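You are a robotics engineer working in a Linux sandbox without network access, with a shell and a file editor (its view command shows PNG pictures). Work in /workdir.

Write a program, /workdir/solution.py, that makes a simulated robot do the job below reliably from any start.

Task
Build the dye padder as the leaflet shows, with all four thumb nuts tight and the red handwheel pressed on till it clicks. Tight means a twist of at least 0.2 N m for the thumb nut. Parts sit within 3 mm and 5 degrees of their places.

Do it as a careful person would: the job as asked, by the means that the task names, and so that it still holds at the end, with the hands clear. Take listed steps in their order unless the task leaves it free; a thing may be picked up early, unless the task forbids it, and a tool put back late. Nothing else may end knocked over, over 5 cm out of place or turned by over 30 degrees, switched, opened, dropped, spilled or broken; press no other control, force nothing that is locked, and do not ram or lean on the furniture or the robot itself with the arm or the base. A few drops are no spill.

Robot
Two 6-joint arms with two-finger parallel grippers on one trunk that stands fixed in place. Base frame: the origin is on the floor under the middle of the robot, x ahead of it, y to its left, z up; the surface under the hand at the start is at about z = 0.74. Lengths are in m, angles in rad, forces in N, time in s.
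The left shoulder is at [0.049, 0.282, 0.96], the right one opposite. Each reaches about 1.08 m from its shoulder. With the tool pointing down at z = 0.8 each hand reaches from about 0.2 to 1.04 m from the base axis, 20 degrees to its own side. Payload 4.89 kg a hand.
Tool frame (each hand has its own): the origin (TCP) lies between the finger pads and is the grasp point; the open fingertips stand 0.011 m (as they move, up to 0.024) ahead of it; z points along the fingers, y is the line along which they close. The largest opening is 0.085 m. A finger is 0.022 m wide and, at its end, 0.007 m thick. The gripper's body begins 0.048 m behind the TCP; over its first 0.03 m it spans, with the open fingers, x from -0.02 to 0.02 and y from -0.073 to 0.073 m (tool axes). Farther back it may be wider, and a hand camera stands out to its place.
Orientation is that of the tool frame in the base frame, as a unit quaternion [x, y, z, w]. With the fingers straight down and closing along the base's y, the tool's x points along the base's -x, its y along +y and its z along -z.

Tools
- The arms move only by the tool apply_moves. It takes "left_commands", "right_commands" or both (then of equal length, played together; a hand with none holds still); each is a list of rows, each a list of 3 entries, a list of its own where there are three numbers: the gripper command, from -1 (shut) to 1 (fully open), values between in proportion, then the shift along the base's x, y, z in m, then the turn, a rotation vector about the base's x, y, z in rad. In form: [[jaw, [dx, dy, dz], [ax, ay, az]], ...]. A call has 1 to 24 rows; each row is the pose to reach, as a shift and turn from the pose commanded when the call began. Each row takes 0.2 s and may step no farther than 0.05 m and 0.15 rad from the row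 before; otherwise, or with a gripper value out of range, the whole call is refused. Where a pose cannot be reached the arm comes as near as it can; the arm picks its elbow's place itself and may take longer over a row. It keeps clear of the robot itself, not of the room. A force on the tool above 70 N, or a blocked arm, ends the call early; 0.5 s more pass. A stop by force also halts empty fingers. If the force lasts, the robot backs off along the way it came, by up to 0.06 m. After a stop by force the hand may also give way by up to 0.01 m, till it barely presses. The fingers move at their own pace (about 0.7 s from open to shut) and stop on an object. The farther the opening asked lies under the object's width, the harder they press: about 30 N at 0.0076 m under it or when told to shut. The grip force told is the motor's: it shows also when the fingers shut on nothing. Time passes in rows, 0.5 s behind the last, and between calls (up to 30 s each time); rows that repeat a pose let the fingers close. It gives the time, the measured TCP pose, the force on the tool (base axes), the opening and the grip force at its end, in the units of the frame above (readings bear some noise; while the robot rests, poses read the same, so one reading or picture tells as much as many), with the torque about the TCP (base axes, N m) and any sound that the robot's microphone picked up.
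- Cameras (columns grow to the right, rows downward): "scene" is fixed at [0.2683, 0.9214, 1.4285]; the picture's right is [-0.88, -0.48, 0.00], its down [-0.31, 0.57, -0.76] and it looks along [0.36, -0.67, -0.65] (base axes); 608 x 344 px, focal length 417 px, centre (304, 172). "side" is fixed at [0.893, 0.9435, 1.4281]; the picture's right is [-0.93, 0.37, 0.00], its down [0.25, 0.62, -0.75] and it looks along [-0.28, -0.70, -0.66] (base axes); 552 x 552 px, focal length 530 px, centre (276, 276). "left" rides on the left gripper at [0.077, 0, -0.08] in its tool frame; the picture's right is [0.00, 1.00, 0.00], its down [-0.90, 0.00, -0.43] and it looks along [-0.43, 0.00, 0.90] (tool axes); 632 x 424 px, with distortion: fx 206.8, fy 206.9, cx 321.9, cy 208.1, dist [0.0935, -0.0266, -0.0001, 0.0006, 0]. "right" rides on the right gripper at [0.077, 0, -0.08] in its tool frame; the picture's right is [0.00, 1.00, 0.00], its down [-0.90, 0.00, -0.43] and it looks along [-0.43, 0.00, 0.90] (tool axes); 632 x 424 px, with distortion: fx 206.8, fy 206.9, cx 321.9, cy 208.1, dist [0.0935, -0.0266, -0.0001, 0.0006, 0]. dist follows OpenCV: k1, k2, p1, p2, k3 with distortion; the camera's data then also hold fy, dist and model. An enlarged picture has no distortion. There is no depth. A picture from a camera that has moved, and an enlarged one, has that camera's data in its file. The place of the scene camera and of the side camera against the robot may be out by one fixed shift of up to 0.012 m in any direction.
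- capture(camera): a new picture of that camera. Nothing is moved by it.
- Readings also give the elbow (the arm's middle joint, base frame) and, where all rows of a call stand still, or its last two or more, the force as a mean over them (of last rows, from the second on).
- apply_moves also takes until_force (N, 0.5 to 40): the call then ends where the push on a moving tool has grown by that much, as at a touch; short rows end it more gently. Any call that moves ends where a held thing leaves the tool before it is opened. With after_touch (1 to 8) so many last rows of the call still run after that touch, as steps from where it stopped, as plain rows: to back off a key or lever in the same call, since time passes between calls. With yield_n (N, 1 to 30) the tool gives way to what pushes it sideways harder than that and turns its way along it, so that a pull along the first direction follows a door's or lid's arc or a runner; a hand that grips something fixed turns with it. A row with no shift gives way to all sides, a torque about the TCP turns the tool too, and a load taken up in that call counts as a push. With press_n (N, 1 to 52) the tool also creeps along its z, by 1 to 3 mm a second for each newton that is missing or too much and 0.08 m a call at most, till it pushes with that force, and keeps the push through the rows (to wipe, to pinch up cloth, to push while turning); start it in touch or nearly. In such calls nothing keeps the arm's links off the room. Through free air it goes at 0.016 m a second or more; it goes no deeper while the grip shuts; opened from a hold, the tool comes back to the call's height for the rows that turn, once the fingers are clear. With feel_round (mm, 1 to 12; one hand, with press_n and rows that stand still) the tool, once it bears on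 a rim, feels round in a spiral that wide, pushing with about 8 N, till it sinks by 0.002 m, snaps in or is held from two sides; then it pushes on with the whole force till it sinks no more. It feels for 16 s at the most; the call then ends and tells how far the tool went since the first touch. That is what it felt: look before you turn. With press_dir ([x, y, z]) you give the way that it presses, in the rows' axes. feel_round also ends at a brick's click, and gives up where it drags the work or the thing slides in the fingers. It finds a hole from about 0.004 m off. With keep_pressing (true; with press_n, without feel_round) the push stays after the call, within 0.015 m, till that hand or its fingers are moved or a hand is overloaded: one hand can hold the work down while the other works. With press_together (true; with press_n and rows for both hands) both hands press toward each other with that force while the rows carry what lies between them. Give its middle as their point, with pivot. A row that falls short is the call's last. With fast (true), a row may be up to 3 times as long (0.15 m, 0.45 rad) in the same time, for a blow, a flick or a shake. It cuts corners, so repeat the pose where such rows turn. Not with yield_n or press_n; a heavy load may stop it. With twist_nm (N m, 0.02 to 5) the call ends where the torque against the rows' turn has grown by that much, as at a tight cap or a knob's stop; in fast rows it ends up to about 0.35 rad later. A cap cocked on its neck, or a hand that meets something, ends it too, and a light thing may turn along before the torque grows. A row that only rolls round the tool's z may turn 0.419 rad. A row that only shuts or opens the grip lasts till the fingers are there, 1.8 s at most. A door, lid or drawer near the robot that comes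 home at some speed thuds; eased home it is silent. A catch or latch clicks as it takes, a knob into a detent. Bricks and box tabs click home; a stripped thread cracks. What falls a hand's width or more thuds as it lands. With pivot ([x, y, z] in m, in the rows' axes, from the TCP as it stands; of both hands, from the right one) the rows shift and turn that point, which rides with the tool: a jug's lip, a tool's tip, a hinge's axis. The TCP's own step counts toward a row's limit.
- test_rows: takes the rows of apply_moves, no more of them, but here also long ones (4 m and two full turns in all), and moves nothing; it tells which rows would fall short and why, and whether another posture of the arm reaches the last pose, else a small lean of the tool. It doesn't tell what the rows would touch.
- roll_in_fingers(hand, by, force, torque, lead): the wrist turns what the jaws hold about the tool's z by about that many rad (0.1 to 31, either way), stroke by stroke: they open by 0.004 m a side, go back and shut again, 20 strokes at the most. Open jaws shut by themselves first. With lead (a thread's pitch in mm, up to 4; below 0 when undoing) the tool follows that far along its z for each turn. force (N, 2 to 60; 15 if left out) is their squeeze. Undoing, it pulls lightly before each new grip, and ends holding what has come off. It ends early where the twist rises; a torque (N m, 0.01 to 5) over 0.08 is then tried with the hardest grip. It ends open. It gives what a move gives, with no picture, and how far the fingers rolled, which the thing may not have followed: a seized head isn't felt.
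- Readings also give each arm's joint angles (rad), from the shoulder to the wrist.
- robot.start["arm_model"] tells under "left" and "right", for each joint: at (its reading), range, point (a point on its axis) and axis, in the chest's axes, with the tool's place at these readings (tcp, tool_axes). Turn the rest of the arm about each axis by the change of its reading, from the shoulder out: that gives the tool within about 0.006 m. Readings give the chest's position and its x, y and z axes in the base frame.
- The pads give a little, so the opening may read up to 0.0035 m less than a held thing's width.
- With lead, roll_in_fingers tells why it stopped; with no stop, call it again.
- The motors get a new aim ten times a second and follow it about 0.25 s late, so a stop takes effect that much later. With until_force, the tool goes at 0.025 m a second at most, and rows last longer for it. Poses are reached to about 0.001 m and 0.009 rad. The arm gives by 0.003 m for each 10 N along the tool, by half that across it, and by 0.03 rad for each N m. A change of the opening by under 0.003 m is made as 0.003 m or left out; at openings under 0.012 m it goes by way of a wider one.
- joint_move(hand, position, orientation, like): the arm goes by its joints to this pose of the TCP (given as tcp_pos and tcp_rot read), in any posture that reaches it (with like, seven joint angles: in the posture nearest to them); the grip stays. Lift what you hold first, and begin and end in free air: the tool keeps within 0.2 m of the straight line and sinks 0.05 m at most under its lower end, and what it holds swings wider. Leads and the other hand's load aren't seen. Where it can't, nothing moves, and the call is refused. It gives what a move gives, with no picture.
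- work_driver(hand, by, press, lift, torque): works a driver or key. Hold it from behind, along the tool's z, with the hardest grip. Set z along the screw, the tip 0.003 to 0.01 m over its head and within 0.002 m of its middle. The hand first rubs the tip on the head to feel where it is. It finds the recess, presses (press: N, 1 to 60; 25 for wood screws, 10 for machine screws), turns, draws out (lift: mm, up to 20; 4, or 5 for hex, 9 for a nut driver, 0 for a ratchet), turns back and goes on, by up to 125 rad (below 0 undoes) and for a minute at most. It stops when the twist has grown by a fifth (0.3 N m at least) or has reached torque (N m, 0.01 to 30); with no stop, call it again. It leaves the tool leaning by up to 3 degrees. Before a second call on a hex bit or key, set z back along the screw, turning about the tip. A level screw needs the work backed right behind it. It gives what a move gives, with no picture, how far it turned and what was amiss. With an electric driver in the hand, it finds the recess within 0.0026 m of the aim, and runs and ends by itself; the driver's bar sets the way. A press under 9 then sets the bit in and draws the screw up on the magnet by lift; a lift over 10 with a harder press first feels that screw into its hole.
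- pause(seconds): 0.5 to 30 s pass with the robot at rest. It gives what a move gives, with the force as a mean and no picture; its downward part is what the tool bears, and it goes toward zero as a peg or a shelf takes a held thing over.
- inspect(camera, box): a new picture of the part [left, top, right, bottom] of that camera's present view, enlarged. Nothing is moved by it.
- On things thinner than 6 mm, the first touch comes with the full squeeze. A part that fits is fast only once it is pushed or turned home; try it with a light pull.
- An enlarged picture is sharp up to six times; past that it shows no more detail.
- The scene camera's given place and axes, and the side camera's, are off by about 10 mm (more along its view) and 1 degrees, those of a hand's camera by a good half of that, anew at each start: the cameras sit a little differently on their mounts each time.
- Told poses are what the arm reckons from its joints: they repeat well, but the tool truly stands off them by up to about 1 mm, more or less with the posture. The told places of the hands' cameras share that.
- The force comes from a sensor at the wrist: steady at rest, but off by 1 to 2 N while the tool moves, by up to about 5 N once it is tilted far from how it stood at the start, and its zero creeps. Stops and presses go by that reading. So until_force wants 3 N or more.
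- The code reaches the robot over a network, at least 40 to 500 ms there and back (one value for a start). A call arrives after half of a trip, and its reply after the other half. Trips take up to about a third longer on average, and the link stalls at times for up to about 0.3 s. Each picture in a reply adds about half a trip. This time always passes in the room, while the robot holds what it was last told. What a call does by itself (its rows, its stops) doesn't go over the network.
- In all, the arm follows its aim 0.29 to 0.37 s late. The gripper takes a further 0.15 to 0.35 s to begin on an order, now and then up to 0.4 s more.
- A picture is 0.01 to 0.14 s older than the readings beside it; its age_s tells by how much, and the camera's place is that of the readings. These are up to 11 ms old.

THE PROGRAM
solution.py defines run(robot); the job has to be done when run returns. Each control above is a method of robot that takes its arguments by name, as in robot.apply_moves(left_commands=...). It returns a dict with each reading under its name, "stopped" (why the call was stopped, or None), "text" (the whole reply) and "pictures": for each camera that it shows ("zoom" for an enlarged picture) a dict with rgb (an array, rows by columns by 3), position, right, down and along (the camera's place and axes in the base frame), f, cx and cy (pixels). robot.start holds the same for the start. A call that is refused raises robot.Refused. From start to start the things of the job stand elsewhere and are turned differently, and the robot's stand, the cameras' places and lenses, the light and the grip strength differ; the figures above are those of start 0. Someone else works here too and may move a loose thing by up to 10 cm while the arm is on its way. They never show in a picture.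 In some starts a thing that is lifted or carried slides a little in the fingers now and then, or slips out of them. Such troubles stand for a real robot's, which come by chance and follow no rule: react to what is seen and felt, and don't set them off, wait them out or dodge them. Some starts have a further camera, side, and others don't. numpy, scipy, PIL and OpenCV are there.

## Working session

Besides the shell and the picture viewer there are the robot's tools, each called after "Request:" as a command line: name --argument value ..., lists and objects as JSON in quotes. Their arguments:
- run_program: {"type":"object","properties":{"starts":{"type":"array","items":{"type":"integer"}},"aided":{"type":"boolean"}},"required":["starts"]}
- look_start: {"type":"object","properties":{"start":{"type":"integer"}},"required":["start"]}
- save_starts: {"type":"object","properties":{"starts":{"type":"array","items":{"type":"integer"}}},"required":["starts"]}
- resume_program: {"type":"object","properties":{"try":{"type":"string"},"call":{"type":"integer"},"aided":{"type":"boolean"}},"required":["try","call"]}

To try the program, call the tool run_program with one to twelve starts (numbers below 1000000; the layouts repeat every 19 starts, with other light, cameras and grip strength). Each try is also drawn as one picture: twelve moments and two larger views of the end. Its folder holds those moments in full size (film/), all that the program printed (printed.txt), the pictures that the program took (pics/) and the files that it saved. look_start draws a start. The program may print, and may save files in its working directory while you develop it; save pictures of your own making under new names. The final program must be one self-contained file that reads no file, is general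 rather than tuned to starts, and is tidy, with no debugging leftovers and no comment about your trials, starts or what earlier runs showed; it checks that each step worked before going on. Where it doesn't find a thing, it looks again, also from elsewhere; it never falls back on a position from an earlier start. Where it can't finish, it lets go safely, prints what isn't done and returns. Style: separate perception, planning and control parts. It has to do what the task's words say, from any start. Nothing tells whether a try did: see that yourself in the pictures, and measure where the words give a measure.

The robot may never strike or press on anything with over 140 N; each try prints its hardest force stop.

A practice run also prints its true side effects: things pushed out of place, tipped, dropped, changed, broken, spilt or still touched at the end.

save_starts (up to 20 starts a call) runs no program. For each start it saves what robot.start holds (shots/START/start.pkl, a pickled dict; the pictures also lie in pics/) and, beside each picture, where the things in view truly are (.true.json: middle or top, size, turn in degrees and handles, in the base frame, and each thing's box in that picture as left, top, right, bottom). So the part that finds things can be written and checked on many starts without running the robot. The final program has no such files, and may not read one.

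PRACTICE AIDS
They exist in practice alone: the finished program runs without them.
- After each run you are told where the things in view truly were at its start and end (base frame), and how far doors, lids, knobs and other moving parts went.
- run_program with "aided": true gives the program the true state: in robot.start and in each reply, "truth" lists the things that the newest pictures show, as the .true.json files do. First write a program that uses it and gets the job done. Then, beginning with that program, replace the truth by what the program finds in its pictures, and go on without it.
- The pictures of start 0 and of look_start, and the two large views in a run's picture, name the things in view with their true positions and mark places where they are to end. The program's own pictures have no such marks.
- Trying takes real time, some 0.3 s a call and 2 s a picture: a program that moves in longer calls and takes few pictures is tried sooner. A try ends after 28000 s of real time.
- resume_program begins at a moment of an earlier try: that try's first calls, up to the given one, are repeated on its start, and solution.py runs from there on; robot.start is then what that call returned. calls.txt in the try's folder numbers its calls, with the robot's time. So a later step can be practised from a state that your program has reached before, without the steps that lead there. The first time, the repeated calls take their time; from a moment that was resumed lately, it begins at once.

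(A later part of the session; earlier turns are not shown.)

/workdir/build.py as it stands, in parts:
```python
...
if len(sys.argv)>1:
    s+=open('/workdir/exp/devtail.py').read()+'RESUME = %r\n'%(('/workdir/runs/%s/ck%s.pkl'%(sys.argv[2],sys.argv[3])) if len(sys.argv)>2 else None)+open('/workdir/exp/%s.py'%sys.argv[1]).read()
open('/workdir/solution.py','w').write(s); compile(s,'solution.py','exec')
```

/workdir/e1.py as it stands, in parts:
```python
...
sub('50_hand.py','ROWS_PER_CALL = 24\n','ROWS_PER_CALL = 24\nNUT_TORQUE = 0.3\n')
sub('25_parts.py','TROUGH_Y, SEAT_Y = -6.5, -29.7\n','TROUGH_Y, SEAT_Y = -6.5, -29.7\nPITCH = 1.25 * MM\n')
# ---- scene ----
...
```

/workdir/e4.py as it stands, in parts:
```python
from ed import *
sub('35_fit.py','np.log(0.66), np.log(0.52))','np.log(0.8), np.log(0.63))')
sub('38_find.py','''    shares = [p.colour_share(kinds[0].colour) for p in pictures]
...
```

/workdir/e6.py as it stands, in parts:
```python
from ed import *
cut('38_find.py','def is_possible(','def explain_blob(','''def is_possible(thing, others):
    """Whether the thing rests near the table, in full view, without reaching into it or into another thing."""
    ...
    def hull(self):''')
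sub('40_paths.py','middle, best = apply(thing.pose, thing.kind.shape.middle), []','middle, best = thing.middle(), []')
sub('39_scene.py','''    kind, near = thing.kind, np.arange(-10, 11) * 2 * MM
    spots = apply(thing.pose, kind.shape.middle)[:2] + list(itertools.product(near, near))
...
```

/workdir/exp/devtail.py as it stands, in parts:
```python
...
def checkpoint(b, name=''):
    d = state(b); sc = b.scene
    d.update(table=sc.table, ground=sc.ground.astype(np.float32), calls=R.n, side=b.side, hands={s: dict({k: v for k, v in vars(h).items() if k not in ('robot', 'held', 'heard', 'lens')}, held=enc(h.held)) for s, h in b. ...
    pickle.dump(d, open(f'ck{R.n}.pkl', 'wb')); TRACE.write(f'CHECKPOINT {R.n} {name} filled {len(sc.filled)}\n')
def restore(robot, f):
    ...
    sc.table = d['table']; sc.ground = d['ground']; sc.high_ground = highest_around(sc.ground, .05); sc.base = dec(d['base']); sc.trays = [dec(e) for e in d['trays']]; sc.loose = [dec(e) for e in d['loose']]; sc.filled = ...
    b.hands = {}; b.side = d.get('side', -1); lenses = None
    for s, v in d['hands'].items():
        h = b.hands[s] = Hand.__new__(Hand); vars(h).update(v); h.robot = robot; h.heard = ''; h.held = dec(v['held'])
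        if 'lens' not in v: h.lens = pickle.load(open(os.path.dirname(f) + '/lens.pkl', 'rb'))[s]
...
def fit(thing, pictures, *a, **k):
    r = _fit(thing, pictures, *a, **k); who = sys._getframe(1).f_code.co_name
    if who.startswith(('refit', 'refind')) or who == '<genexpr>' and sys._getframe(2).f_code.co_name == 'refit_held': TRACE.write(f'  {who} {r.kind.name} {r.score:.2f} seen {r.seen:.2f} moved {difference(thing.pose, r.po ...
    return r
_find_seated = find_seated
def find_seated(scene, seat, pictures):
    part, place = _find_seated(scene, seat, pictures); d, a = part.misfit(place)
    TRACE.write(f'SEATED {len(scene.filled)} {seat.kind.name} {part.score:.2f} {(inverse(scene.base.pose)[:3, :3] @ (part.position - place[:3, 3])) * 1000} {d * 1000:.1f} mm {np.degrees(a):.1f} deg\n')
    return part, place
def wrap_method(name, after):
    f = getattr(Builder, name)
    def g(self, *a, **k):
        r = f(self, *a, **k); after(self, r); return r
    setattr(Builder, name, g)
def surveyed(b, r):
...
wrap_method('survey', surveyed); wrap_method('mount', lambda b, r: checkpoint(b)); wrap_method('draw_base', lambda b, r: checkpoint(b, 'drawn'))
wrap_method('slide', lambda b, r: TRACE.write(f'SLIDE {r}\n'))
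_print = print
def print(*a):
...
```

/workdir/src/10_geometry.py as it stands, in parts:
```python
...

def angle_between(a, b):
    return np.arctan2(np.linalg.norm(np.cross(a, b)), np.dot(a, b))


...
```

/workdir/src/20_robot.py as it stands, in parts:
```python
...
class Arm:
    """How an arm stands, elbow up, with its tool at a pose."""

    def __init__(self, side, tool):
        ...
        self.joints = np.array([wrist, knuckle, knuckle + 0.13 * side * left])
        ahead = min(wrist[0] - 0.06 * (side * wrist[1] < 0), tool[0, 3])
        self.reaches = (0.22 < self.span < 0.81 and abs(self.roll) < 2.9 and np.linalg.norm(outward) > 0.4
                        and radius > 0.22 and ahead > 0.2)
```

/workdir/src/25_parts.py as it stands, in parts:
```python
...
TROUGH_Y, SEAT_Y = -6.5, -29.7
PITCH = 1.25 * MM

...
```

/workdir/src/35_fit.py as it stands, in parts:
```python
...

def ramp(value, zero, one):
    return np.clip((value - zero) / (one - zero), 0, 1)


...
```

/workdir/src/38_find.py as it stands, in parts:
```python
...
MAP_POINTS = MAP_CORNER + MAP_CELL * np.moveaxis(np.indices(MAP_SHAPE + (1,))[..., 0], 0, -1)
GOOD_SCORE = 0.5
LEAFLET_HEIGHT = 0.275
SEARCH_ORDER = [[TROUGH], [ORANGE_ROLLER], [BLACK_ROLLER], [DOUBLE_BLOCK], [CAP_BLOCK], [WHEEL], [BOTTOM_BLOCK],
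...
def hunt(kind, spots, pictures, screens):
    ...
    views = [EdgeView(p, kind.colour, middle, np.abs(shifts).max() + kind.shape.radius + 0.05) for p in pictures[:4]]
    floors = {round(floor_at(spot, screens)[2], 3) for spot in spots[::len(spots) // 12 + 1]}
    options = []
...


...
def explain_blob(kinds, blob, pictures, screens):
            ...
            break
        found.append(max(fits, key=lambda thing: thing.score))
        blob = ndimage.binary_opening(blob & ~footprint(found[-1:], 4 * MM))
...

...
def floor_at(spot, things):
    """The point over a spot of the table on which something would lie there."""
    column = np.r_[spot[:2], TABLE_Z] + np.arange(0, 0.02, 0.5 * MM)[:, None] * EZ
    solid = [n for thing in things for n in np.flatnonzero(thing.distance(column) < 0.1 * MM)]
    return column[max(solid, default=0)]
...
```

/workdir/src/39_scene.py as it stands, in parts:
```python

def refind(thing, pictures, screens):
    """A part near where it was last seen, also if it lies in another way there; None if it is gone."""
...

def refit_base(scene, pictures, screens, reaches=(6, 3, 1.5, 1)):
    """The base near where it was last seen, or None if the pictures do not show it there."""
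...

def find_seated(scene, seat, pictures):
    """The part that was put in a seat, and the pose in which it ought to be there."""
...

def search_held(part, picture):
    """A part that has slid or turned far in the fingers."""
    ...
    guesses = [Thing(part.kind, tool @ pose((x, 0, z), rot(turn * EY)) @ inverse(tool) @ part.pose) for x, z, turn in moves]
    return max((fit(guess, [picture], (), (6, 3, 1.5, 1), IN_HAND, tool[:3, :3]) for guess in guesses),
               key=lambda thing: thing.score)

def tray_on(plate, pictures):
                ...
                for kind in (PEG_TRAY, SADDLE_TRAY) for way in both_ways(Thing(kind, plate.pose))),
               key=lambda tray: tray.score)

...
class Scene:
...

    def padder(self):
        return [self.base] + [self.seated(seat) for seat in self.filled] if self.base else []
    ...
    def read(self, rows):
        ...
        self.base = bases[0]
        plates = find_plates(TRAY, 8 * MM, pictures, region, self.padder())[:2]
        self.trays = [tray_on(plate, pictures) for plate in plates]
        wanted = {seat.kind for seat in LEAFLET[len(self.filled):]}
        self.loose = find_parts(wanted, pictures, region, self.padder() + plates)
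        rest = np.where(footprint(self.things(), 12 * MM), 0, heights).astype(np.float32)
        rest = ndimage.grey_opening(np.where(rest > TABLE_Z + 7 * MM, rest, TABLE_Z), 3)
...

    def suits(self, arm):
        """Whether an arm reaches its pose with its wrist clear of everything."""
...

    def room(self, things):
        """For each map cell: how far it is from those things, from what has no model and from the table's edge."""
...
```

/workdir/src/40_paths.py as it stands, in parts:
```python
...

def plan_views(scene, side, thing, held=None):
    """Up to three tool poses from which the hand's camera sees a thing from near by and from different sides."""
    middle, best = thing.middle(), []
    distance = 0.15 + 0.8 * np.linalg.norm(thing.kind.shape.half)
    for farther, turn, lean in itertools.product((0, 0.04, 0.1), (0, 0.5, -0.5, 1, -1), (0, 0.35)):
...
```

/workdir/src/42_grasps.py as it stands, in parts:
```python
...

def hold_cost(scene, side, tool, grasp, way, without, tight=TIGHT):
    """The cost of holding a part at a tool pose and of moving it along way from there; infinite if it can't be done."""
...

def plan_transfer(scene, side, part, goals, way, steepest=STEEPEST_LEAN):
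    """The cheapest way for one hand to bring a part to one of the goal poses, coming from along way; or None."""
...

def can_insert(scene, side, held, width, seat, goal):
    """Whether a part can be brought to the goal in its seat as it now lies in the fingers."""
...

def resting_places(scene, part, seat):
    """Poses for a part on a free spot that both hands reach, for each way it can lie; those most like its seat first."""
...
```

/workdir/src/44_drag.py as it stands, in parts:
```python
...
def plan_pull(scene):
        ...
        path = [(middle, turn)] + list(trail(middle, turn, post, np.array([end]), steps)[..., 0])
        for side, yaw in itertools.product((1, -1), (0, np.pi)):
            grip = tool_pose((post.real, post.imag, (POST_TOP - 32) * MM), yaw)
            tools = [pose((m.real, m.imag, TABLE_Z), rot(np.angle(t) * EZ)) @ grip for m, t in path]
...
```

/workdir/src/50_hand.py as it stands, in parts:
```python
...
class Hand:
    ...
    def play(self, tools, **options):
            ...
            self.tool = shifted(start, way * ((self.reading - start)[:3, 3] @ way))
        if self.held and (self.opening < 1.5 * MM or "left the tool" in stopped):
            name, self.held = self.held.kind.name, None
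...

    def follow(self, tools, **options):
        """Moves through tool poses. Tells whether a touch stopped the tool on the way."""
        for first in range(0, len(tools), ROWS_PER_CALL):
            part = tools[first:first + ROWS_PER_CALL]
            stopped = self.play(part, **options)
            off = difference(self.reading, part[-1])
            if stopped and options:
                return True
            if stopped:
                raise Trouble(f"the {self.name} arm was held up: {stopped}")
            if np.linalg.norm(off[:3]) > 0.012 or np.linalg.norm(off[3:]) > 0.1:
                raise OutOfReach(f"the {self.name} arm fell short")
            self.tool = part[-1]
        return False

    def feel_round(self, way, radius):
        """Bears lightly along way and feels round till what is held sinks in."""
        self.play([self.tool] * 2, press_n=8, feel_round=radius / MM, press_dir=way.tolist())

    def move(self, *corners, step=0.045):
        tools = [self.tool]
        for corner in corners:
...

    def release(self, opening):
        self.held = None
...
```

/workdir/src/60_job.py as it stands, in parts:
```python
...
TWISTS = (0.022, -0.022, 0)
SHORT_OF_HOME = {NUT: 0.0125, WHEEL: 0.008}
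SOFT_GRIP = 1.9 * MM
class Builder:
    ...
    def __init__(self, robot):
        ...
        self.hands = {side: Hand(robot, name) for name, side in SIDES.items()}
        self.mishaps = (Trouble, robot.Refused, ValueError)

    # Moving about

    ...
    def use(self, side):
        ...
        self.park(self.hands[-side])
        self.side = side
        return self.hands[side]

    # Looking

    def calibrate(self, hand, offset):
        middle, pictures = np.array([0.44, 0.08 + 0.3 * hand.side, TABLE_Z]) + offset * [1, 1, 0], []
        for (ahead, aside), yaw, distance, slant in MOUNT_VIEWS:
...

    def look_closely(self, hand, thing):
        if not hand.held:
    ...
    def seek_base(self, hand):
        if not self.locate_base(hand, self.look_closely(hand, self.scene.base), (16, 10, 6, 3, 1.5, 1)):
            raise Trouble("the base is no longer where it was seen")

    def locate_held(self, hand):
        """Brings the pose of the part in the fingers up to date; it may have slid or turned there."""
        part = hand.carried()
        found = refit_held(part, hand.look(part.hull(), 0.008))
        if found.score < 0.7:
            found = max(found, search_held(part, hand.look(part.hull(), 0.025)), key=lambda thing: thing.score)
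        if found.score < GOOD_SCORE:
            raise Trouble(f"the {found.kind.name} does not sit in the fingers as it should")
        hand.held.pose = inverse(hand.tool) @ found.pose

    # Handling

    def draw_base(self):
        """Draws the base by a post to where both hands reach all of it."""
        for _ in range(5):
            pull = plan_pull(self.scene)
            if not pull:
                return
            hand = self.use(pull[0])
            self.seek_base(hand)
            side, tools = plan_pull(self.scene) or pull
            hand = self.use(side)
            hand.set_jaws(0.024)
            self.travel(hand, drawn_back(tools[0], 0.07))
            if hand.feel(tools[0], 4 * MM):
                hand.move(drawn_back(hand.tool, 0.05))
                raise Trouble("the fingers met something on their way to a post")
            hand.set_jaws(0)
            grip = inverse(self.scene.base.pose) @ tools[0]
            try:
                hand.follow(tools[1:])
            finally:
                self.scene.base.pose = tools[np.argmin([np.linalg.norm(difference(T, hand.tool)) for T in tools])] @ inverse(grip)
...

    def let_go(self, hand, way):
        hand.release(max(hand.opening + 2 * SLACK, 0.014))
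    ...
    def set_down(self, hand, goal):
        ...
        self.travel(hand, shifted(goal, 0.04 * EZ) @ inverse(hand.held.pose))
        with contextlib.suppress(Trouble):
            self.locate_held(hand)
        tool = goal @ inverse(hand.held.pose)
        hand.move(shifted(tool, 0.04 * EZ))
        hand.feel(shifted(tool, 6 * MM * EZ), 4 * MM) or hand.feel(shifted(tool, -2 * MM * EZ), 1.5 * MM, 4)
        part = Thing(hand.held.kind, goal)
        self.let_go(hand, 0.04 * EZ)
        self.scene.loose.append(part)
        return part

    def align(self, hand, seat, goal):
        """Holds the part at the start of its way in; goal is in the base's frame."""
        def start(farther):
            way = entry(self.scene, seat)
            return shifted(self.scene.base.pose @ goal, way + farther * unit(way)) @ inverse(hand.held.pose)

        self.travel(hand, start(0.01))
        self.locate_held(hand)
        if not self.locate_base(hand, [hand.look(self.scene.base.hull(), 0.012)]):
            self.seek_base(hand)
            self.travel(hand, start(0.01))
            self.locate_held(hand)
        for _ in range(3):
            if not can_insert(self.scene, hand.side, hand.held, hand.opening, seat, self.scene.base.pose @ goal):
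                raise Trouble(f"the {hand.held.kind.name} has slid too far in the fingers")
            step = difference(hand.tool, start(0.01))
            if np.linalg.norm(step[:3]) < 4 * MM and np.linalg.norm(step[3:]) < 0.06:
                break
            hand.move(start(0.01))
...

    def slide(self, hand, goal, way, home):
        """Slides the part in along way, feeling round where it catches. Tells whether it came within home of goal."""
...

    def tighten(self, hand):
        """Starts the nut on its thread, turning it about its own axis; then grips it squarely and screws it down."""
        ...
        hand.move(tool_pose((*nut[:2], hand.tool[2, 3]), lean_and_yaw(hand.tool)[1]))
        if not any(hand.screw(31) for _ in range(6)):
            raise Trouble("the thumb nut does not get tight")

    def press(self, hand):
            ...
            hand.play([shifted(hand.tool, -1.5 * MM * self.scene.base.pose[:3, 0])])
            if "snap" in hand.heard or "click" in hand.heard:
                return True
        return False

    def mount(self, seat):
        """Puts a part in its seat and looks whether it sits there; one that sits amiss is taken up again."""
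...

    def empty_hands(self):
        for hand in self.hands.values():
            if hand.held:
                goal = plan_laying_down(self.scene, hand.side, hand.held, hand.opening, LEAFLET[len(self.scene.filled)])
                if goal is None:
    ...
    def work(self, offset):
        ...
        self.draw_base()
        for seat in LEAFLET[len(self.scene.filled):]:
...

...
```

View /workdir/v/a.png

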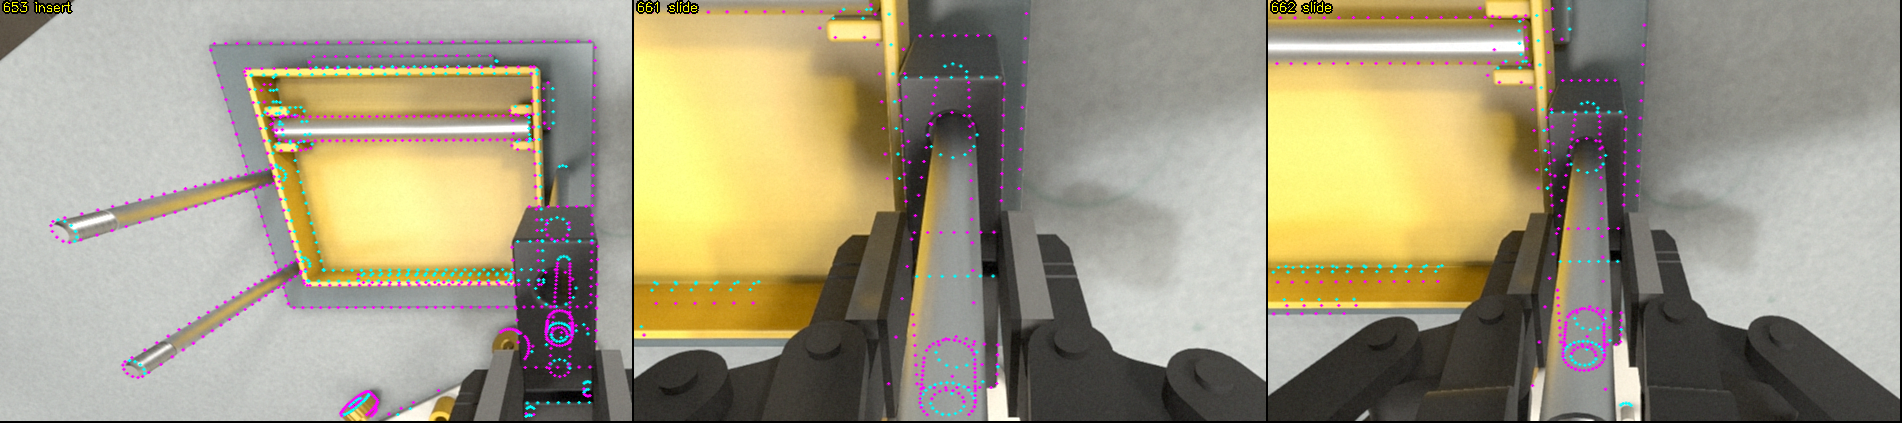

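```bash
cd /workdir; cp -r src old/src_0730; cat ed.py; cat > e7.py <<'E'
from ed import *
# floors
sub('38_find.py','''    floors = {round(floor_at(spot, screens)[2], 3) for spot in spots[::len(spots) // 12 + 1]}''','''    floors = {floor_at(spot, screens)[2] for spot in spots[::len(spots) // 12 + 1]}''')
sub('38_find.py','''np.arange(0, 0.02, 0.5 * MM)[:, None] * EZ
    solid = [n for thing in things for n in np.flatnonzero(thing.distance(column) < 0.1 * MM)]''','''np.arange(20)[:, None] * MM * EZ
    solid = [n for thing in things for n in np.flatnonzero(thing.distance(column) < 0.5 * MM)]''')
cut('39_scene.py','def refind(','def refit_base(','''def refind(scene, part, pictures):
    """A part near where it was last seen, also if it lies in another way there; None if it is gone."""
    kind, screens = part.kind, scene.things(part)
    fits = [fit(way, pictures, screens, leeway=kind.leeway) for way in both_ways(part)]
    best = max(fits + hunt(kind, spots_round(part, 0.02), pictures, screens), key=score_of)
    best = fit(best, pictures, screens, (2, 1), kind.leeway)
    floor = TABLE_Z + TRAY_HEIGHT * any(tray.distance(best.middle() * [1, 1, 0] + TABLE_Z * EZ) < MM for tray in scene.trays)
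    best.pose = shifted(best.pose, np.clip(floor - best.hull()[:, 2].min(), 0, 5 * MM) * EZ)
    return best if best.score > GOOD_SCORE and best.seen > 0.35 else None


''')
cut('39_scene.py','def find_seated(','def search_held(','''def find_seated(scene, seat, way, pictures):
    """The part that is in a seat or along way from it, or None. Also brings the base's pose up to date."""
    scene.base.pose = (refit_base(scene, pictures, [scene.seated(seat)]) or scene.base).pose
    places = [shifted(scene.seated(seat).pose, share * way) for share in np.linspace(0, 1, int(np.linalg.norm(way) / 0.007) + 1)]
    part = max((fit(guess, pictures, scene.things(), (6, 3, 1.5, 1))
                for place in places for guess in both_ways(Thing(seat.kind, place))), key=score_of)
    return part if part.score > SURE_SCORE and part.seen > 0.15 else None


def refit_held(part, picture, screens, shifts):
    """A part in the fingers; it is taken to have stayed as it was unless the picture speaks for one of the shifts."""
    def fitted(shift, leeway):
        return fit(Thing(part.kind, shifted(part.pose, shift)), [picture], screens, (4, 2, 1), leeway, picture.tool[:3, :3])

    stayed, slid = fitted(0, HELD_FAST), max((fitted(shift, IN_HAND) for shift in shifts), key=score_of)
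    return stayed if stayed.score > slid.score - 0.05 else slid


''')
sub('39_scene.py','''    return max((fit(guess, [picture], (), (6, 3, 1.5, 1), IN_HAND, tool[:3, :3]) for guess in guesses),
               key=lambda thing: thing.score)''','''    return max((fit(guess, [picture], (), (6, 3, 1.5, 1), IN_HAND, tool[:3, :3]) for guess in guesses), key=score_of)''')
sub('39_scene.py','key=lambda tray: tray.score','key=score_of')
sub('39_scene.py','find_plates(TRAY, 8 * MM,','find_plates(TRAY, TRAY_HEIGHT,')
sub('39_scene.py','''        wanted = {seat.kind for seat in LEAFLET[len(self.filled):]}
        self.loose = find_parts(wanted, pictures, region, self.padder() + plates)
        rest = np.where(footprint(self.things(), 12 * MM), 0, heights).astype(np.float32)''','''        self.loose = find_parts({seat.kind for seat in self.empty_seats()}, pictures, region, self.padder() + plates)
        known = self.things() + [self.seated(seat) for seat in self.empty_seats()[:1]]
        rest = np.where(footprint(known, 12 * MM), 0, heights).astype(np.float32)''')
sub('39_scene.py','''    def padder(self):''','''    def empty_seats(self):
        return LEAFLET[len(self.filled):]

    def padder(self):''')
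sub('38_find.py','GOOD_SCORE = 0.5\n','GOOD_SCORE, SURE_SCORE = 0.5, 0.58\n')
sub('38_find.py','key=lambda thing: thing.score))','key=score_of))')
sub('35_fit.py','def ramp(','''def score_of(thing):
    return thing.score


def ramp(''')
sub('25_parts.py','PITCH = 1.25 * MM','PITCH, TRAY_HEIGHT = 1.25 * MM, 8 * MM')
# views of points
sub('40_paths.py','''def plan_views(scene, side, thing, held=None):
    """Up to three tool poses from which the hand's camera sees a thing from near by and from different sides."""
    middle, best = thing.middle(), []
    distance = 0.15 + 0.8 * np.linalg.norm(thing.kind.shape.half)''','''def plan_views(scene, side, points, held):
    """Up to three tool poses from which the hand's camera sees the points from near by and from different sides."""
    middle, best = (points.min(0) + points.max(0)) / 2, []
    distance = 0.15 + 0.8 * np.linalg.norm(points - middle, axis=1).max()''')
# pull grip
sub('44_drag.py','''        for side, yaw in itertools.product((1, -1), (0, np.pi)):
            grip = tool_pose((post.real, post.imag, (POST_TOP - 32) * MM), yaw)''','''        ahead = np.angle(sum((end - middle - turn * post) / t for _, t in path))
        for side, yaw in itertools.product((1, -1), (ahead - np.pi / 2, ahead + np.pi / 2)):
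            grip = tool_pose((post.real, post.imag, (POST_TOP - 32) * MM), yaw)''')
# can_insert
cut('42_grasps.py','def hold_cost(','def plan_transfer(','''def finger_gaps(scene, tool, grasp, way, without):
    """The room round the gripper when it opens at a tool pose, and when it moves what it holds along way from there."""
    for back in (0, 0.012, 0.04):
        yield from scene.gaps(gripper(drawn_back(tool, back), grasp.opening), SLACK)
    for out in (0, 0.012, 0.03):
        yield from scene.gaps(gripper(shifted(tool, out * unit(way)), grasp.width), SLACK, without)


def hold_cost(scene, side, tool, grasp, way, without):
    """The cost of holding a part at a tool pose and of moving it along way from there; infinite if it can't be done."""
    arms = [Arm(side, end) for end in (tool, drawn_back(tool, 0.04), shifted(tool, way))]
    if not all(scene.suits(arm, 0.015) for arm in arms):
        return np.inf
    least = SLACK
    for gap in finger_gaps(scene, tool, grasp, way, without):
        if gap < TIGHT:
            return np.inf
        least = min(least, gap)
    return 100 * (SLACK - least) + 0.03 * abs(arms[0].roll) + 3 * max(arms[2].span - 0.72, 0)


''')
cut('42_grasps.py','def can_insert(','def resting_places(','''def can_insert(scene, held, width, seat, goal):
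    """Whether a part can be brought to the goal in its seat as it now lies in the fingers."""
    grasp = Grasp(inverse(held.pose), width, 0)
    return min(finger_gaps(scene, goal @ grasp.tool, grasp, entry(scene, seat), None)) > -MM


''')
cut('20_robot.py','''        ahead = min(wrist[0]''',None,'''        ahead = min(wrist[0] - 0.06 * (side * wrist[1] < 0), tool[0, 3])
        self.spare = min(self.span - 0.22, 0.81 - self.span, (2.9 - abs(self.roll)) / 5,
                         (np.linalg.norm(outward) - 0.4) / 5, radius - 0.22, ahead - 0.2)
''')
sub('20_robot.py','''"""How an arm stands, elbow up, with its tool at a pose."""''','''"""How an arm stands, elbow up, with its tool at a pose. spare is how far it is from the limits of its reach."""''')
cut('39_scene.py','    def suits(','    def room(','''    def suits(self, arm, spare=0.0):
        """Whether an arm reaches its pose with its wrist clear of everything, and with that much to spare."""
        room = 0.07 + spare / 3
        low = arm.joints[arm.joints[:, 2] < TABLE_Z + POST_TOP * MM + room]
        return (arm.spare > spare and np.all(arm.joints[:, 2] > self.high_ground[map_cells(arm.joints)] + room)
                and (not len(low) or all(thing.distance(low).min() > room for thing in self.things())))

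''')
E
grep -n "reaches\b" src/*.py | head; grep -n "self.force\|\.force" src/*.py
```

```text
def sub(f, a, b, n=1):
    f='/workdir/src/'+f if '/' not in f else f
    s=open(f).read(); assert s.count(a)==n,(f,a,s.count(a)); open(f,'w').write(s.replace(a,b))
def cut(f, a, b, new):
    f='/workdir/src/'+f if '/' not in f else f
    s=open(f).read(); i=s.index(a); j=s.index(b,i) if b else len(s); open(f,'w').write(s[:i]+new+s[j:])
src/20_robot.py:59:        self.reaches = (0.22 < self.span < 0.81 and abs(self.roll) < 2.9 and np.linalg.norm(outward) > 0.4
src/35_fit.py:69:def fit(thing, pictures, screens=(), reaches=(6, 3, 1.5), leeway=FREE, axes=np.eye(3)):
src/35_fit.py:72:    leeway tells how far it may shift along and turn about the given axes; reaches are in mm.
src/35_fit.py:76:    for reach in np.multiply(reaches, MM):
src/39_scene.py:12:def refit_base(scene, pictures, screens, reaches=(6, 3, 1.5, 1)):
src/39_scene.py:14:    found = fit(scene.base, pictures, scene.things(scene.base) + screens, reaches, FLAT)
src/39_scene.py:98:        """Whether an arm reaches its pose with its wrist clear of everything."""
src/39_scene.py:100:        return (arm.reaches and np.all(arm.joints[:, 2] > self.high_ground[map_cells(arm.joints)] + 0.07)
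src/60_job.py:88:    def locate_base(self, hand, pictures, reaches=(6, 3, 1.5, 1)):
src/60_job.py:91:        found = refit_base(self.scene, pictures, carried, reaches)
src/50_hand.py:26:        self.force = np.array(reply[self.name + "_ft_force"])
```

```bash
cd /workdir; sed -i 's/scene.suits(arm, 0.015)/scene.suits(arm, 0.012)/' e7.py; python e7.py && cat > e8.py <<'E'
from ed import *
sub('50_hand.py','''        self.force = np.array(reply[self.name + "_ft_force"])
''','''        self.grips = self.opening > 1.5 * MM and reply[self.name + "_grasp_force"] > 0.8
''')
sub('50_hand.py','''        if self.held and (self.opening < 1.5 * MM or "left the tool" in stopped):''','''        if self.held and not self.grips:''')
cut('50_hand.py','    def follow(','    def feel_round(','''    def follow(self, tools, **options):
        """Moves through tool poses. Tells whether a touch stopped the tool on the way."""
        for _ in range(len(tools) // ROWS_PER_CALL + 4):
            rows = tools[:ROWS_PER_CALL]
            stopped = self.play(rows, **options)
            off = difference(self.reading, rows[-1])
            if "left the tool" in stopped and self.grips:
                tools = tools[nearest(rows, self.reading):]
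                continue
            if stopped and options:
                return True
            if stopped:
                break
            if np.linalg.norm(off[:3]) > 0.012 or np.linalg.norm(off[3:]) > 0.1:
                raise OutOfReach(f"the {self.name} arm fell short")
            self.tool, tools = rows[-1], tools[ROWS_PER_CALL:]
            if not tools:
                return False
        raise Trouble(f"the {self.name} arm was held up: {stopped}")

''')
sub('50_hand.py','''    def release(self, opening):''','''    def close(self, opening):
        """Closes the jaws to that opening and lets them settle. Tells whether they grip something."""
        self.set_jaws(opening)
        self.follow([self.tool] * 2)
        return self.grips

    def release(self, opening):''')
sub('10_geometry.py','''def angle_between(''','''def nearest(poses, T):
    """The index of the pose that is nearest to T."""
    return int(np.argmin([np.linalg.norm(difference(T, other) * [3, 3, 3, 1, 1, 1]) for other in poses]))


def angle_between(''')
J='60_job.py'
sub(J,'SHORT_OF_HOME = {NUT: 0.0125, WHEEL: 0.008}','SHORT_OF_HOME = {BUFFER: 0.028, NUT: 0.0125, WHEEL: 0.008}')
sub(J,'''        self.mishaps = (Trouble, robot.Refused, ValueError)
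''','''        self.mishaps = (Trouble, robot.Refused, ValueError)
        self.begun = self.fastened = False
''')
sub(J,'''        self.side = side
        return self.hands[side]
''','''        self.side = side
        return self.hands[side]

    def hand_for(self, thing):
        """The hand that reaches a thing more easily; if in doubt, the one in use."""
        return self.use(min(self.hands, key=lambda side: Arm(side, tool_pose(thing.position)).span - 0.15 * (side == self.side)))
''')
cut(J,'    def look_closely(','    def locate_base(','''    def look_closely(self, hand, points):
        if not hand.held:
            hand.release(FULL_OPENING)
        return self.tour(hand, plan_views(self.scene, hand.side, points, hand.held), lambda: hand.look(points, 0.015))

    def locate(self, hand, part):
        """Brings a loose part's pose up to date."""
        found = refind(self.scene, part, self.look_closely(hand, part.hull()))
        if not found:
            raise Trouble(f"the {part.kind.name} is no longer where it was seen")
        part.pose, part.score = found.pose, found.score

''')
sub(J,'self.look_closely(hand, self.scene.base),','self.look_closely(hand, self.scene.base.hull()),')
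cut(J,'    def locate_held(','    # Handling','''    def locate_held(self, hand):
        """Brings the pose of the part in the fingers up to date; it may have slid or turned there."""
        part = hand.carried()
        found = refit_held(part, hand.look(part.hull(), 0.008), (), [0])
        if found.score < 0.7:
            found = max(found, search_held(part, hand.look(part.hull(), 0.025)), key=score_of)
        if found.score < GOOD_SCORE:
            raise Trouble(f"the {found.kind.name} does not sit in the fingers as it should")
        hand.held.pose = inverse(hand.tool) @ found.pose

    def track_held(self, hand, out):
        """Looks whether the part in the fingers has stayed behind on its way in."""
        part = hand.carried()
        found = refit_held(part, hand.look(part.hull(), 0.012), self.scene.things(), np.outer(range(-4, 13, 4), MM * out))
        if found.score > SURE_SCORE:
            hand.held.pose = inverse(hand.tool) @ found.pose

    def examine(self, seat):
        """The part that is in a seat or on its way there; None if there is none."""
        seated = self.scene.seated(seat)
        hand = self.hand_for(seated)
        for way in (0 * EZ, entry(self.scene, seat)):
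            part = find_seated(self.scene, seat, way, self.look_closely(hand, np.r_[seated.hull(), seated.hull() + way]))
            if part:
                return part
        return None

''')
cut(J,'            try:\n                hand.follow(tools[1:])','    def let_go(','''            with contextlib.suppress(Trouble):
                hand.follow(tools[1:])
            self.scene.base.pose = tools[nearest(tools, hand.tool)] @ inverse(grip)
            hand.set_jaws(0.024)
            hand.move(drawn_back(hand.tool, 0.07))
            self.seek_base(hand)

    def take_hold(self, hand, part, transfer):
        grasp = transfer.grasp
        hand.set_jaws(grasp.opening)
        self.travel(hand, drawn_back(transfer.pick, 0.04))
        if hand.feel(transfer.pick, 3 * MM):
            if np.linalg.norm(difference(hand.tool, transfer.pick)[:3]) > 2 * MM:
                hand.move(drawn_back(transfer.pick, 0.04))
                raise Trouble(f"the fingers met something on their way to the {part.kind.name}")
            hand.move(drawn_back(hand.tool, 1.5 * MM))
        if not hand.close(grasp.width - SOFT_GRIP if part.kind is BUFFER else 0) or abs(hand.opening - grasp.width + MM) > 3 * MM:
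            hand.set_jaws(grasp.opening)
            hand.move(drawn_back(transfer.pick, 0.04))
            raise Trouble(f"the fingers did not close on the {part.kind.name}")
        self.scene.loose.remove(part)
        hand.held = Thing(part.kind, inverse(grasp.tool))

    def pick(self, hand, part, transfer):
        self.take_hold(hand, part, transfer)
        hand.move(shifted(hand.tool, 0.04 * EZ), step=0.01)

''')
sub(J,'can_insert(self.scene, hand.side, hand.held','can_insert(self.scene, hand.held')
cut(J,'    def slide(','    def tighten(','''    def slide(self, hand, seat, home):
        """Slides the part into its seat, feeling round where it catches. Tells whether it came that near to home."""
        way, goal = entry(self.scene, seat), self.scene.seated(seat).position
        out, twists, start, width = unit(way), list(TWISTS), hand.carried().pose, hand.opening

        def left():
            return (hand.carried().position - goal) @ out

        for _ in range(10):
            for end, step in ((np.linalg.norm(way) - 0.011, 1.5), (home + 5 * MM, 4.5), (home - 6 * MM, 1.5)):
                if end < left() and hand.feel(shifted(hand.tool, (end - left()) * out), step * MM, 6):
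                    break
            if abs(hand.opening - width) > 5 * MM:
                raise Trouble(f"the {seat.kind.name} has turned in the fingers")
            if left() < home + 0.012 or seat.kind is BUFFER:
                self.track_held(hand, out)
            if left() < home:
                return seat.kind is not WHEEL or self.press(hand)
            before, caught = left(), hand.tool
            hand.feel_round(-out, 2.5 * MM)
            if left() > before - 2 * MM and left() > home:
                if not twists:
                    break
                hand.move(shifted(caught, 2 * MM * out))
                step = np.r_[out * ((hand.carried().pose - start)[:3, 3] @ out), twists.pop(0) * out]
                hand.move(nudged(start, step) @ inverse(hand.held.pose))
        return False

    def insert(self, hand, seat, goal):
        """Brings the part in the hand into its seat. One that will neither go in nor come out is let go of."""
        goal = inverse(self.scene.base.pose) @ goal
        for home in (2 * MM, 4 * MM):
            self.align(hand, seat, goal)
            way, start = entry(self.scene, seat), hand.tool
            try:
                if self.slide(hand, seat, SHORT_OF_HOME.get(seat.kind, home)):
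                    return
                if hand.feel(shifted(hand.tool, (start - hand.tool)[:3, 3] + 0.01 * unit(way)), 4 * MM, 15):
                    raise Trouble(f"the {seat.kind.name} is stuck")
            except Trouble:
                self.let_go(hand, way)
                raise
        raise Trouble(f"the {seat.kind.name} does not go home")

    def fetch(self, part, seat):
        """Picks up a part in a grasp that suits its seat, after laying it otherwise if need be.

        Returns the hand and the part's goal, or None if the part can't be gripped.
        """
        for _ in range(4):
            hand = self.hand_for(part)
            self.locate(hand, part)
            transfer = plan_mounting(self.scene, hand.side, part, seat)
            if transfer:
                self.pick(hand, part, transfer)
                return hand, transfer.goal
            transfer = plan_turning(self.scene, hand.side, part, seat)
            if not transfer:
                break
            self.pick(hand, part, transfer)
            part = self.set_down(hand, transfer.goal)
        return None

''')
sub(J,'''        if not any(hand.screw(31) for _ in range(6)):
            raise Trouble("the thumb nut does not get tight")
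''','''        self.fastened = any(hand.screw(31) for _ in range(6))
''')
sub(J,'''            if "snap" in hand.heard or "click" in hand.heard:
                return True
        return False
''','''            self.fastened = "snap" in hand.heard or "click" in hand.heard
            if self.fastened:
                break
        return self.fastened
''')
cut(J,'    def mount(','    def empty_hands(','''    def push_down(self, seat, part):
        """Pushes a buffer down its post with the fingertips, one on each side of the post."""
        hand, seated = self.hand_for(part), self.scene.seated(seat)
        hand.set_jaws(0.012)
        tips = tool_pose(seated.position + tip_ahead(0.012) * EZ, Arm(hand.side, tool_pose(seated.position)).heading)
        over = shifted(tips, entry(self.scene, seat) + 0.02 * EZ)
        self.travel(hand, over)
        hand.feel(shifted(tips, 8 * MM * EZ), 2 * MM, 10)
        hand.move(over)

    def bring(self, seat, parts):
        """Puts the first of the parts that can be gripped in the seat."""
        fetched = next(filter(None, (self.fetch(part, seat) for part in parts)), None)
        if not fetched:
            raise Trouble(f"no {seat.kind.name} is to be had")
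        hand, goal = fetched
        hand.heard, self.begun, self.fastened = "", True, False
        self.insert(hand, seat, goal)
        if seat.kind is NUT:
            self.tighten(hand)
        self.let_go(hand, entry(self.scene, seat))

    def mend(self, seat, part):
        """Deals with a part that is at its seat but not home."""
        if seat.kind is BUFFER:
            return self.push_down(seat, part)
        self.scene.loose.append(part)
        if seat.kind not in (NUT, WHEEL):
            return self.bring(seat, [part])
        hand = self.hand_for(part)
        transfer = plan_mounting(self.scene, hand.side, part, seat)
        if not transfer:
            raise Trouble(f"the {seat.kind.name} can't be gripped again")
        self.take_hold(hand, part, transfer)
        try:
            self.tighten(hand) if seat.kind is NUT else self.press(hand)
        finally:
            self.let_go(hand, entry(self.scene, seat))

    def is_home(self, seat, part, limit):
        distance, angle = part.misfit(self.scene.seated(seat).pose)
        if seat.kind in (NUT, WHEEL):
            return distance < 3.5 * MM and angle < 0.12 if self.fastened else seat.kind is WHEEL and distance < 1.5 * MM
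        return distance < limit and angle < np.radians(5)

    def mount(self, seat):
        """Puts a part in its seat, unless one is there already, and sees to it that it sits as it should."""
        part = self.examine(seat) if self.begun else None
        if part:
            self.scene.loose = [other for other in self.scene.loose if np.linalg.norm(other.middle() - part.middle()) > 0.01]
        else:
            self.bring(seat, sorted((part for part in self.scene.loose if part.kind is seat.kind), key=score_of)[::-1])
            part = self.examine(seat)
        for limit in (2.2 * MM, 3 * MM, 3 * MM):
            if not part:
                break
            if self.is_home(seat, part, limit):
                self.scene.filled.append(seat)
                self.begun = self.fastened = False
                return
            self.mend(seat, part)
            part = self.examine(seat)
        raise Trouble(f"the {seat.kind.name} does not sit in its place")

''')
sub(J,'LEAFLET[len(self.scene.filled)])','self.scene.empty_seats()[0])')
sub(J,'for seat in LEAFLET[len(self.scene.filled):]:','for seat in self.scene.empty_seats():')
sub(J,'return LEAFLET[len(self.scene.filled):]','return self.scene.empty_seats()')
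D='/workdir/exp/devtail.py'
cut(D,'_find_seated = find_seated','def wrap_method','''_find_seated = find_seated
def find_seated(scene, seat, way, pictures):
    part = _find_seated(scene, seat, way, pictures); place = scene.seated(seat).pose
    if not part: TRACE.write(f'SEATED {len(scene.filled)} none\\n'); return part
    d, a = part.misfit(place)
    TRACE.write(f'SEATED {len(scene.filled)} {seat.kind.name} {part.score:.2f} seen {part.seen:.2f} {(inverse(scene.base.pose)[:3, :3] @ (part.position - place[:3, 3])) * 1000} {d * 1000:.1f} mm {np.degrees(a):.1f} deg\\n')
    return part
''')
sub(D,"if who.startswith(('refit', 'refind')) or who == '<genexpr>' and sys._getframe(2).f_code.co_name == 'refit_held': TRACE","if who.startswith(('refit_base', 'refind')): TRACE")
sub(D,"_find_seated = find_seated",'''_refit_held = refit_held
def refit_held(part, picture, screens, shifts):
    r = _refit_held(part, picture, screens, shifts); TRACE.write(f'  held {r.kind.name} {r.score:.2f} seen {r.seen:.2f} moved {difference(part.pose, r.pose) * 1000}\\n'); return r
_find_seated = find_seated''')
sub(D,"calls=R.n, side=b.side,","calls=R.n, side=b.side, begun=b.begun, fastened=b.fastened,")
sub(D,"b.side = d.get('side', -1);","b.side = d.get('side', -1); b.begun = d.get('begun', False); b.fastened = d.get('fastened', False);")
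sub(D,"h.heard = ''; h.held","h.heard = ''; h.grips = v.get('grips', False); h.held")
sub(D,"wrap_method('slide', lambda b, r: TRACE.write(f'SLIDE {r}\\n'))","wrap_method('slide', lambda b, r: TRACE.write(f'SLIDE {r}\\n')); wrap_method('mend', lambda b, r: print(R.n, len(b.scene.filled), 'MENDED'))")
E
python e8.py; python build.py m1; grep CHECKPOINT runs/021_start112/trace.txt | head -14 | tail -4;  grep CHECKPOINT runs/021_start106/trace.txt | grep "filled 10" | head -1; grep "CHECKPOINT\|SEATED" runs/021_start103/trace.txt | tail -22
```

```text
CHECKPOINT 397  filled 9
CHECKPOINT 424  filled 10
CHECKPOINT 454  filled 11
CHECKPOINT 465 trouble filled 11
CHECKPOINT 565  filled 10
CHECKPOINT 441  filled 10
SEATED 10 spring buffer 0.87 [-0.3 -0.3  1.5] 1.6 mm 0.4 deg
CHECKPOINT 470  filled 11
SEATED 11 spring buffer 0.89 [ 0.1 -0.3  1.5] 1.5 mm 0.6 deg
CHECKPOINT 499  filled 12
CHECKPOINT 505 trouble filled 12
CHECKPOINT 585 surveyed filled 12
CHECKPOINT 585 drawn filled 12
SEATED 12 spring buffer 0.90 [-0.1 -0.2  0.2] 0.3 mm 0.4 deg
CHECKPOINT 614  filled 13
SEATED 13 spring buffer 0.86 [-1.   0.6  0.1] 1.2 mm 0.6 deg
CHECKPOINT 643  filled 14
SEATED 14 thumb nut 0.84 [-1.1 -0.6  0.2] 1.2 mm 0.9 deg
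CHECKPOINT 677  filled 15
SEATED 15 thumb nut 0.84 [-1.1  0.2  0.6] 1.2 mm 1.3 deg
CHECKPOINT 711  filled 16
SEATED 16 thumb nut 0.79 [ 0.9 -0.6  0.2] 1.1 mm 2.3 deg
CHECKPOINT 745  filled 17
SEATED 17 thumb nut 0.84 [ 1.4  0.4 -0. ] 1.5 mm 1.5 deg
CHECKPOINT 779  filled 18
SEATED 18 handwheel 0.71 [ 0.8 -0.4  1.6] 1.9 mm 1.5 deg
CHECKPOINT 821  filled 19
```

```bash
cd /workdir; for s in 96 102 103 106 111 112; do echo "$s: $(grep SEATED runs/021_start$s/trace.txt | sed -e 's/SEATED \([0-9]*\) [a-z ]* \([0-9.]*\) \(\[.*\]\).* mm \([0-9.]*\) deg/\1:\3\4/; s/  */ /g; s/\[ /[/' | tr '\n' ' ')"; done; python - <<'E'
from lib import *
for s in (96,102,103,106,111,112):
    cks=sorted(glob.glob(f'runs/021_start{s}/ck*.pkl'),key=lambda f:int(f.split('ck')[-1][:-4]))
    B=[pickle.load(open(c,'rb'))['base'][1] for c in cks]
    print(s,'z',np.round([ (b[2,3]-.74)*1000 for b in B],1)); print('   tilt mrad',np.round([np.hypot(b[0,2],b[1,2])*1000 for b in B],0))
E
```

```text
96: 0:[0.3 0.3 0.5]0.2 1:[0.7 0.3 0.5]0.2 2:[-0. 0.3 1. ]0.4 3:[-0. 0. 0.8]0.3 4:[-0.2 0.2 0.4]0.3 5:[-1. -0. 1.]0.1 6:[-0.3 -0.2 1.1]0.2 7:[-0.6 -0.2 0.9]0.3 8:[-0.3 0. -1.5]1.4 9:[0.3 0.6 -1.1]0.7 10:[-0.3 -0.3 -1.4]0.4 11:[0.6 1.5 -1.9]0.1 11:[0.2 -0.3 1.8]0.4 
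102: 0:[0.1 0.3 0.5]0.3 1:[1.7 0.2 0.6]0.2 2:[-0.3 -0.4 0.6]0.2 3:[0.1 0.1 1.2]0.7 4:[0.1 0.5 0.5]0.5 5:[0.2 -0.3 1.7]0.7 6:[-0.2 -0.3 1.8]0.2 7:[0.9 -0. 1.1]0.1 8:[-0.1 0.2 -0.8]0.7 9:[-0.3 -0. -0.6]0.3 10:[0.4 0.3 -0.3]0.4 
103: 0:[-0. -0.3 0.4]0.3 1:[1.5 -0.3 -0.2]0.5 2:[-0.1 0.5 0.6]0.3 3:[-0.2 0.6 1.3]0.3 4:[0.1 0.4 0.3]0.1 5:[0. -0. 1.3]0.2 6:[-0.1 -0.4 1.5]1.0 7:[0. 0. 0.4]0.2 8:[-0.5 -0.5 1.5]0.2 9:[0.1 -0.6 1. ]0.6 10:[-0.3 -0.3 1.5]0.4 11:[0.1 -0.3 1.5]0.6 12:[-0.1 -0.2 0.2]0.4 13:[-1. 0.6 0.1]0.6 14:[-1.1 -0.6 0.2]0.9 15:[-1.1 0.2 0.6]1.3 16:[0.9 -0.6 0.2]2.3 17:[1.4 0.4 -0. ]1.5 18:[0.8 -0.4 1.6]1.5 
106: 0:[0.2 0.2 0.4]0.5 1:[0.1 -0.2 0.7]0.4 2:[-0. 0.3 1.5]0.5 3:[0.3 -0.1 0.8]1.3 4:[0.4 0.3 1.3]0.8 5:[-0. -0.3 1.3]0.9 6:[0.7 0.4 1. ]0.5 7:[1.7 0.3 0.8]0.6 8:[-0.1 0.6 1.6]0.4 9:[-0.2 -0.2 1.3]0.7 
111: 0:[-0.2 -0.1 0.4]0.3 1:[-0.3 -1.6 0.7]0.7 2:[0.3 0.3 0.4]0.6 3:[-0.3 -0.3 0.8]0.7 4:[0.4 0. 0.8]0.3 5:[0.1 0.2 1.1]0.2 6:[0. -0.4 1.3]0.3 7:[0.6 0.4 0.7]0.5 8:[0.3 -0.4 1.5]0.9 9:[0. 0.1 1.6]0.4 10:[0.1 -0.4 1.3]0.3 11:[-1.3 -0.5 -0.5]0.2 12:[0.7 -0. -0.4]0.1 
112: 0:[0.4 0.3 0.5]0.2 1:[0.2 -0.7 0.6]0.2 2:[0.2 0.3 1.1]0.5 3:[-0.3 0.4 1.1]0.2 4:[0.7 0.3 0.3]0.2 5:[0.1 0.2 1.3]0.1 6:[0.1 -0.5 1.4]0.6 7:[-0.2 0.4 0.7]0.2 8:[-0.2 -0.1 0.9]0.2 9:[0.3 0.4 1.1]1.1 10:[0.2 -0.2 1.2]0.5 11:[-0.1 0.5 -0.2]0.3 12:[-0. -0.3 0.5]0.5 
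96 z [ 0.7  0.9  0.3  0.8  0.7  0.6  0.6  0.5  0.5  0.4  0.5  0.4  0.3 -0.1 -0.  -0.   0.3 -0.1 -0.1  0.6  0.   0.2  0.7]
   tilt mrad [1. 1. 1. 1. 1. 0. 0. 1. 1. 1. 1. 1. 1. 1. 1. 1. 0. 1. 1. 0. 1. 1. 0.]
102 z [-0.  -0.5 -1.  -0.6 -0.7 -0.8 -0.9 -1.  -1.3 -1.2 -1.2 -1.4 -1.2 -1.4 -1.8 -2.  -2.  -0.3 -0.3 -0.4 -0.7 -0.5 -0.5 -0.3 -0.3]
   tilt mrad [1. 1. 2. 1. 1. 1. 1. 1. 1. 2. 2. 2. 2. 2. 2. 2. 2. 1. 1. 0. 1. 1. 1. 0. 0.]
103 z [-0.5 -0.8 -0.9 -0.9 -0.9 -1.1 -1.  -1.2 -1.4 -1.3 -1.2 -1.1 -1.  -1.1 -1.1  0.  -0.  -0.  -0.1 -0.2 -0.3 -0.6 -1. ]
   tilt mrad [1. 0. 0. 1. 0. 0. 1. 1. 1. 1. 1. 1. 1. 1. 1. 0. 0. 0. 0. 0. 0. 1. 1.]
106 z [-0.1  0.3  0.3  0.3  0.1  0.1 -0.2 -0.3 -0.3 -0.3 -0.3 -0.4 -0.5 -0.5 -0.6  0.9  0.9  0.2  0.2  0.1  0.1  0.9]
   tilt mrad [1. 6. 6. 6. 0. 1. 0. 0. 0. 0. 0. 0. 0. 0. 0. 0. 0. 1. 1. 0. 0. 1.]
111 z [-0.4 -0.4 -0.6 -1.  -1.1 -1.  -1.2 -1.3 -1.2 -1.2 -1.3 -1.4 -1.4  0.3  0.2  0.2  0.2 -0.   0.5  0.3  0.2]
   tilt mrad [1. 1. 1. 1. 1. 1. 0. 0. 0. 0. 0. 1. 1. 1. 1. 1. 1. 1. 0. 0. 0.]
112 z [-0.1 -0.3 -0.4 -0.5 -0.7 -0.6 -0.6 -0.6 -0.6 -0.6 -0.7 -0.9 -1.1 -1.1 -0.1 -0.4 -0.5  0.2 -0.   0.1  0.2]
   tilt mrad [0. 1. 1. 1. 1. 1. 1. 1. 1. 1. 0. 1. 0. 0. 1. 1. 1. 1. 1. 0. 1.]
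```

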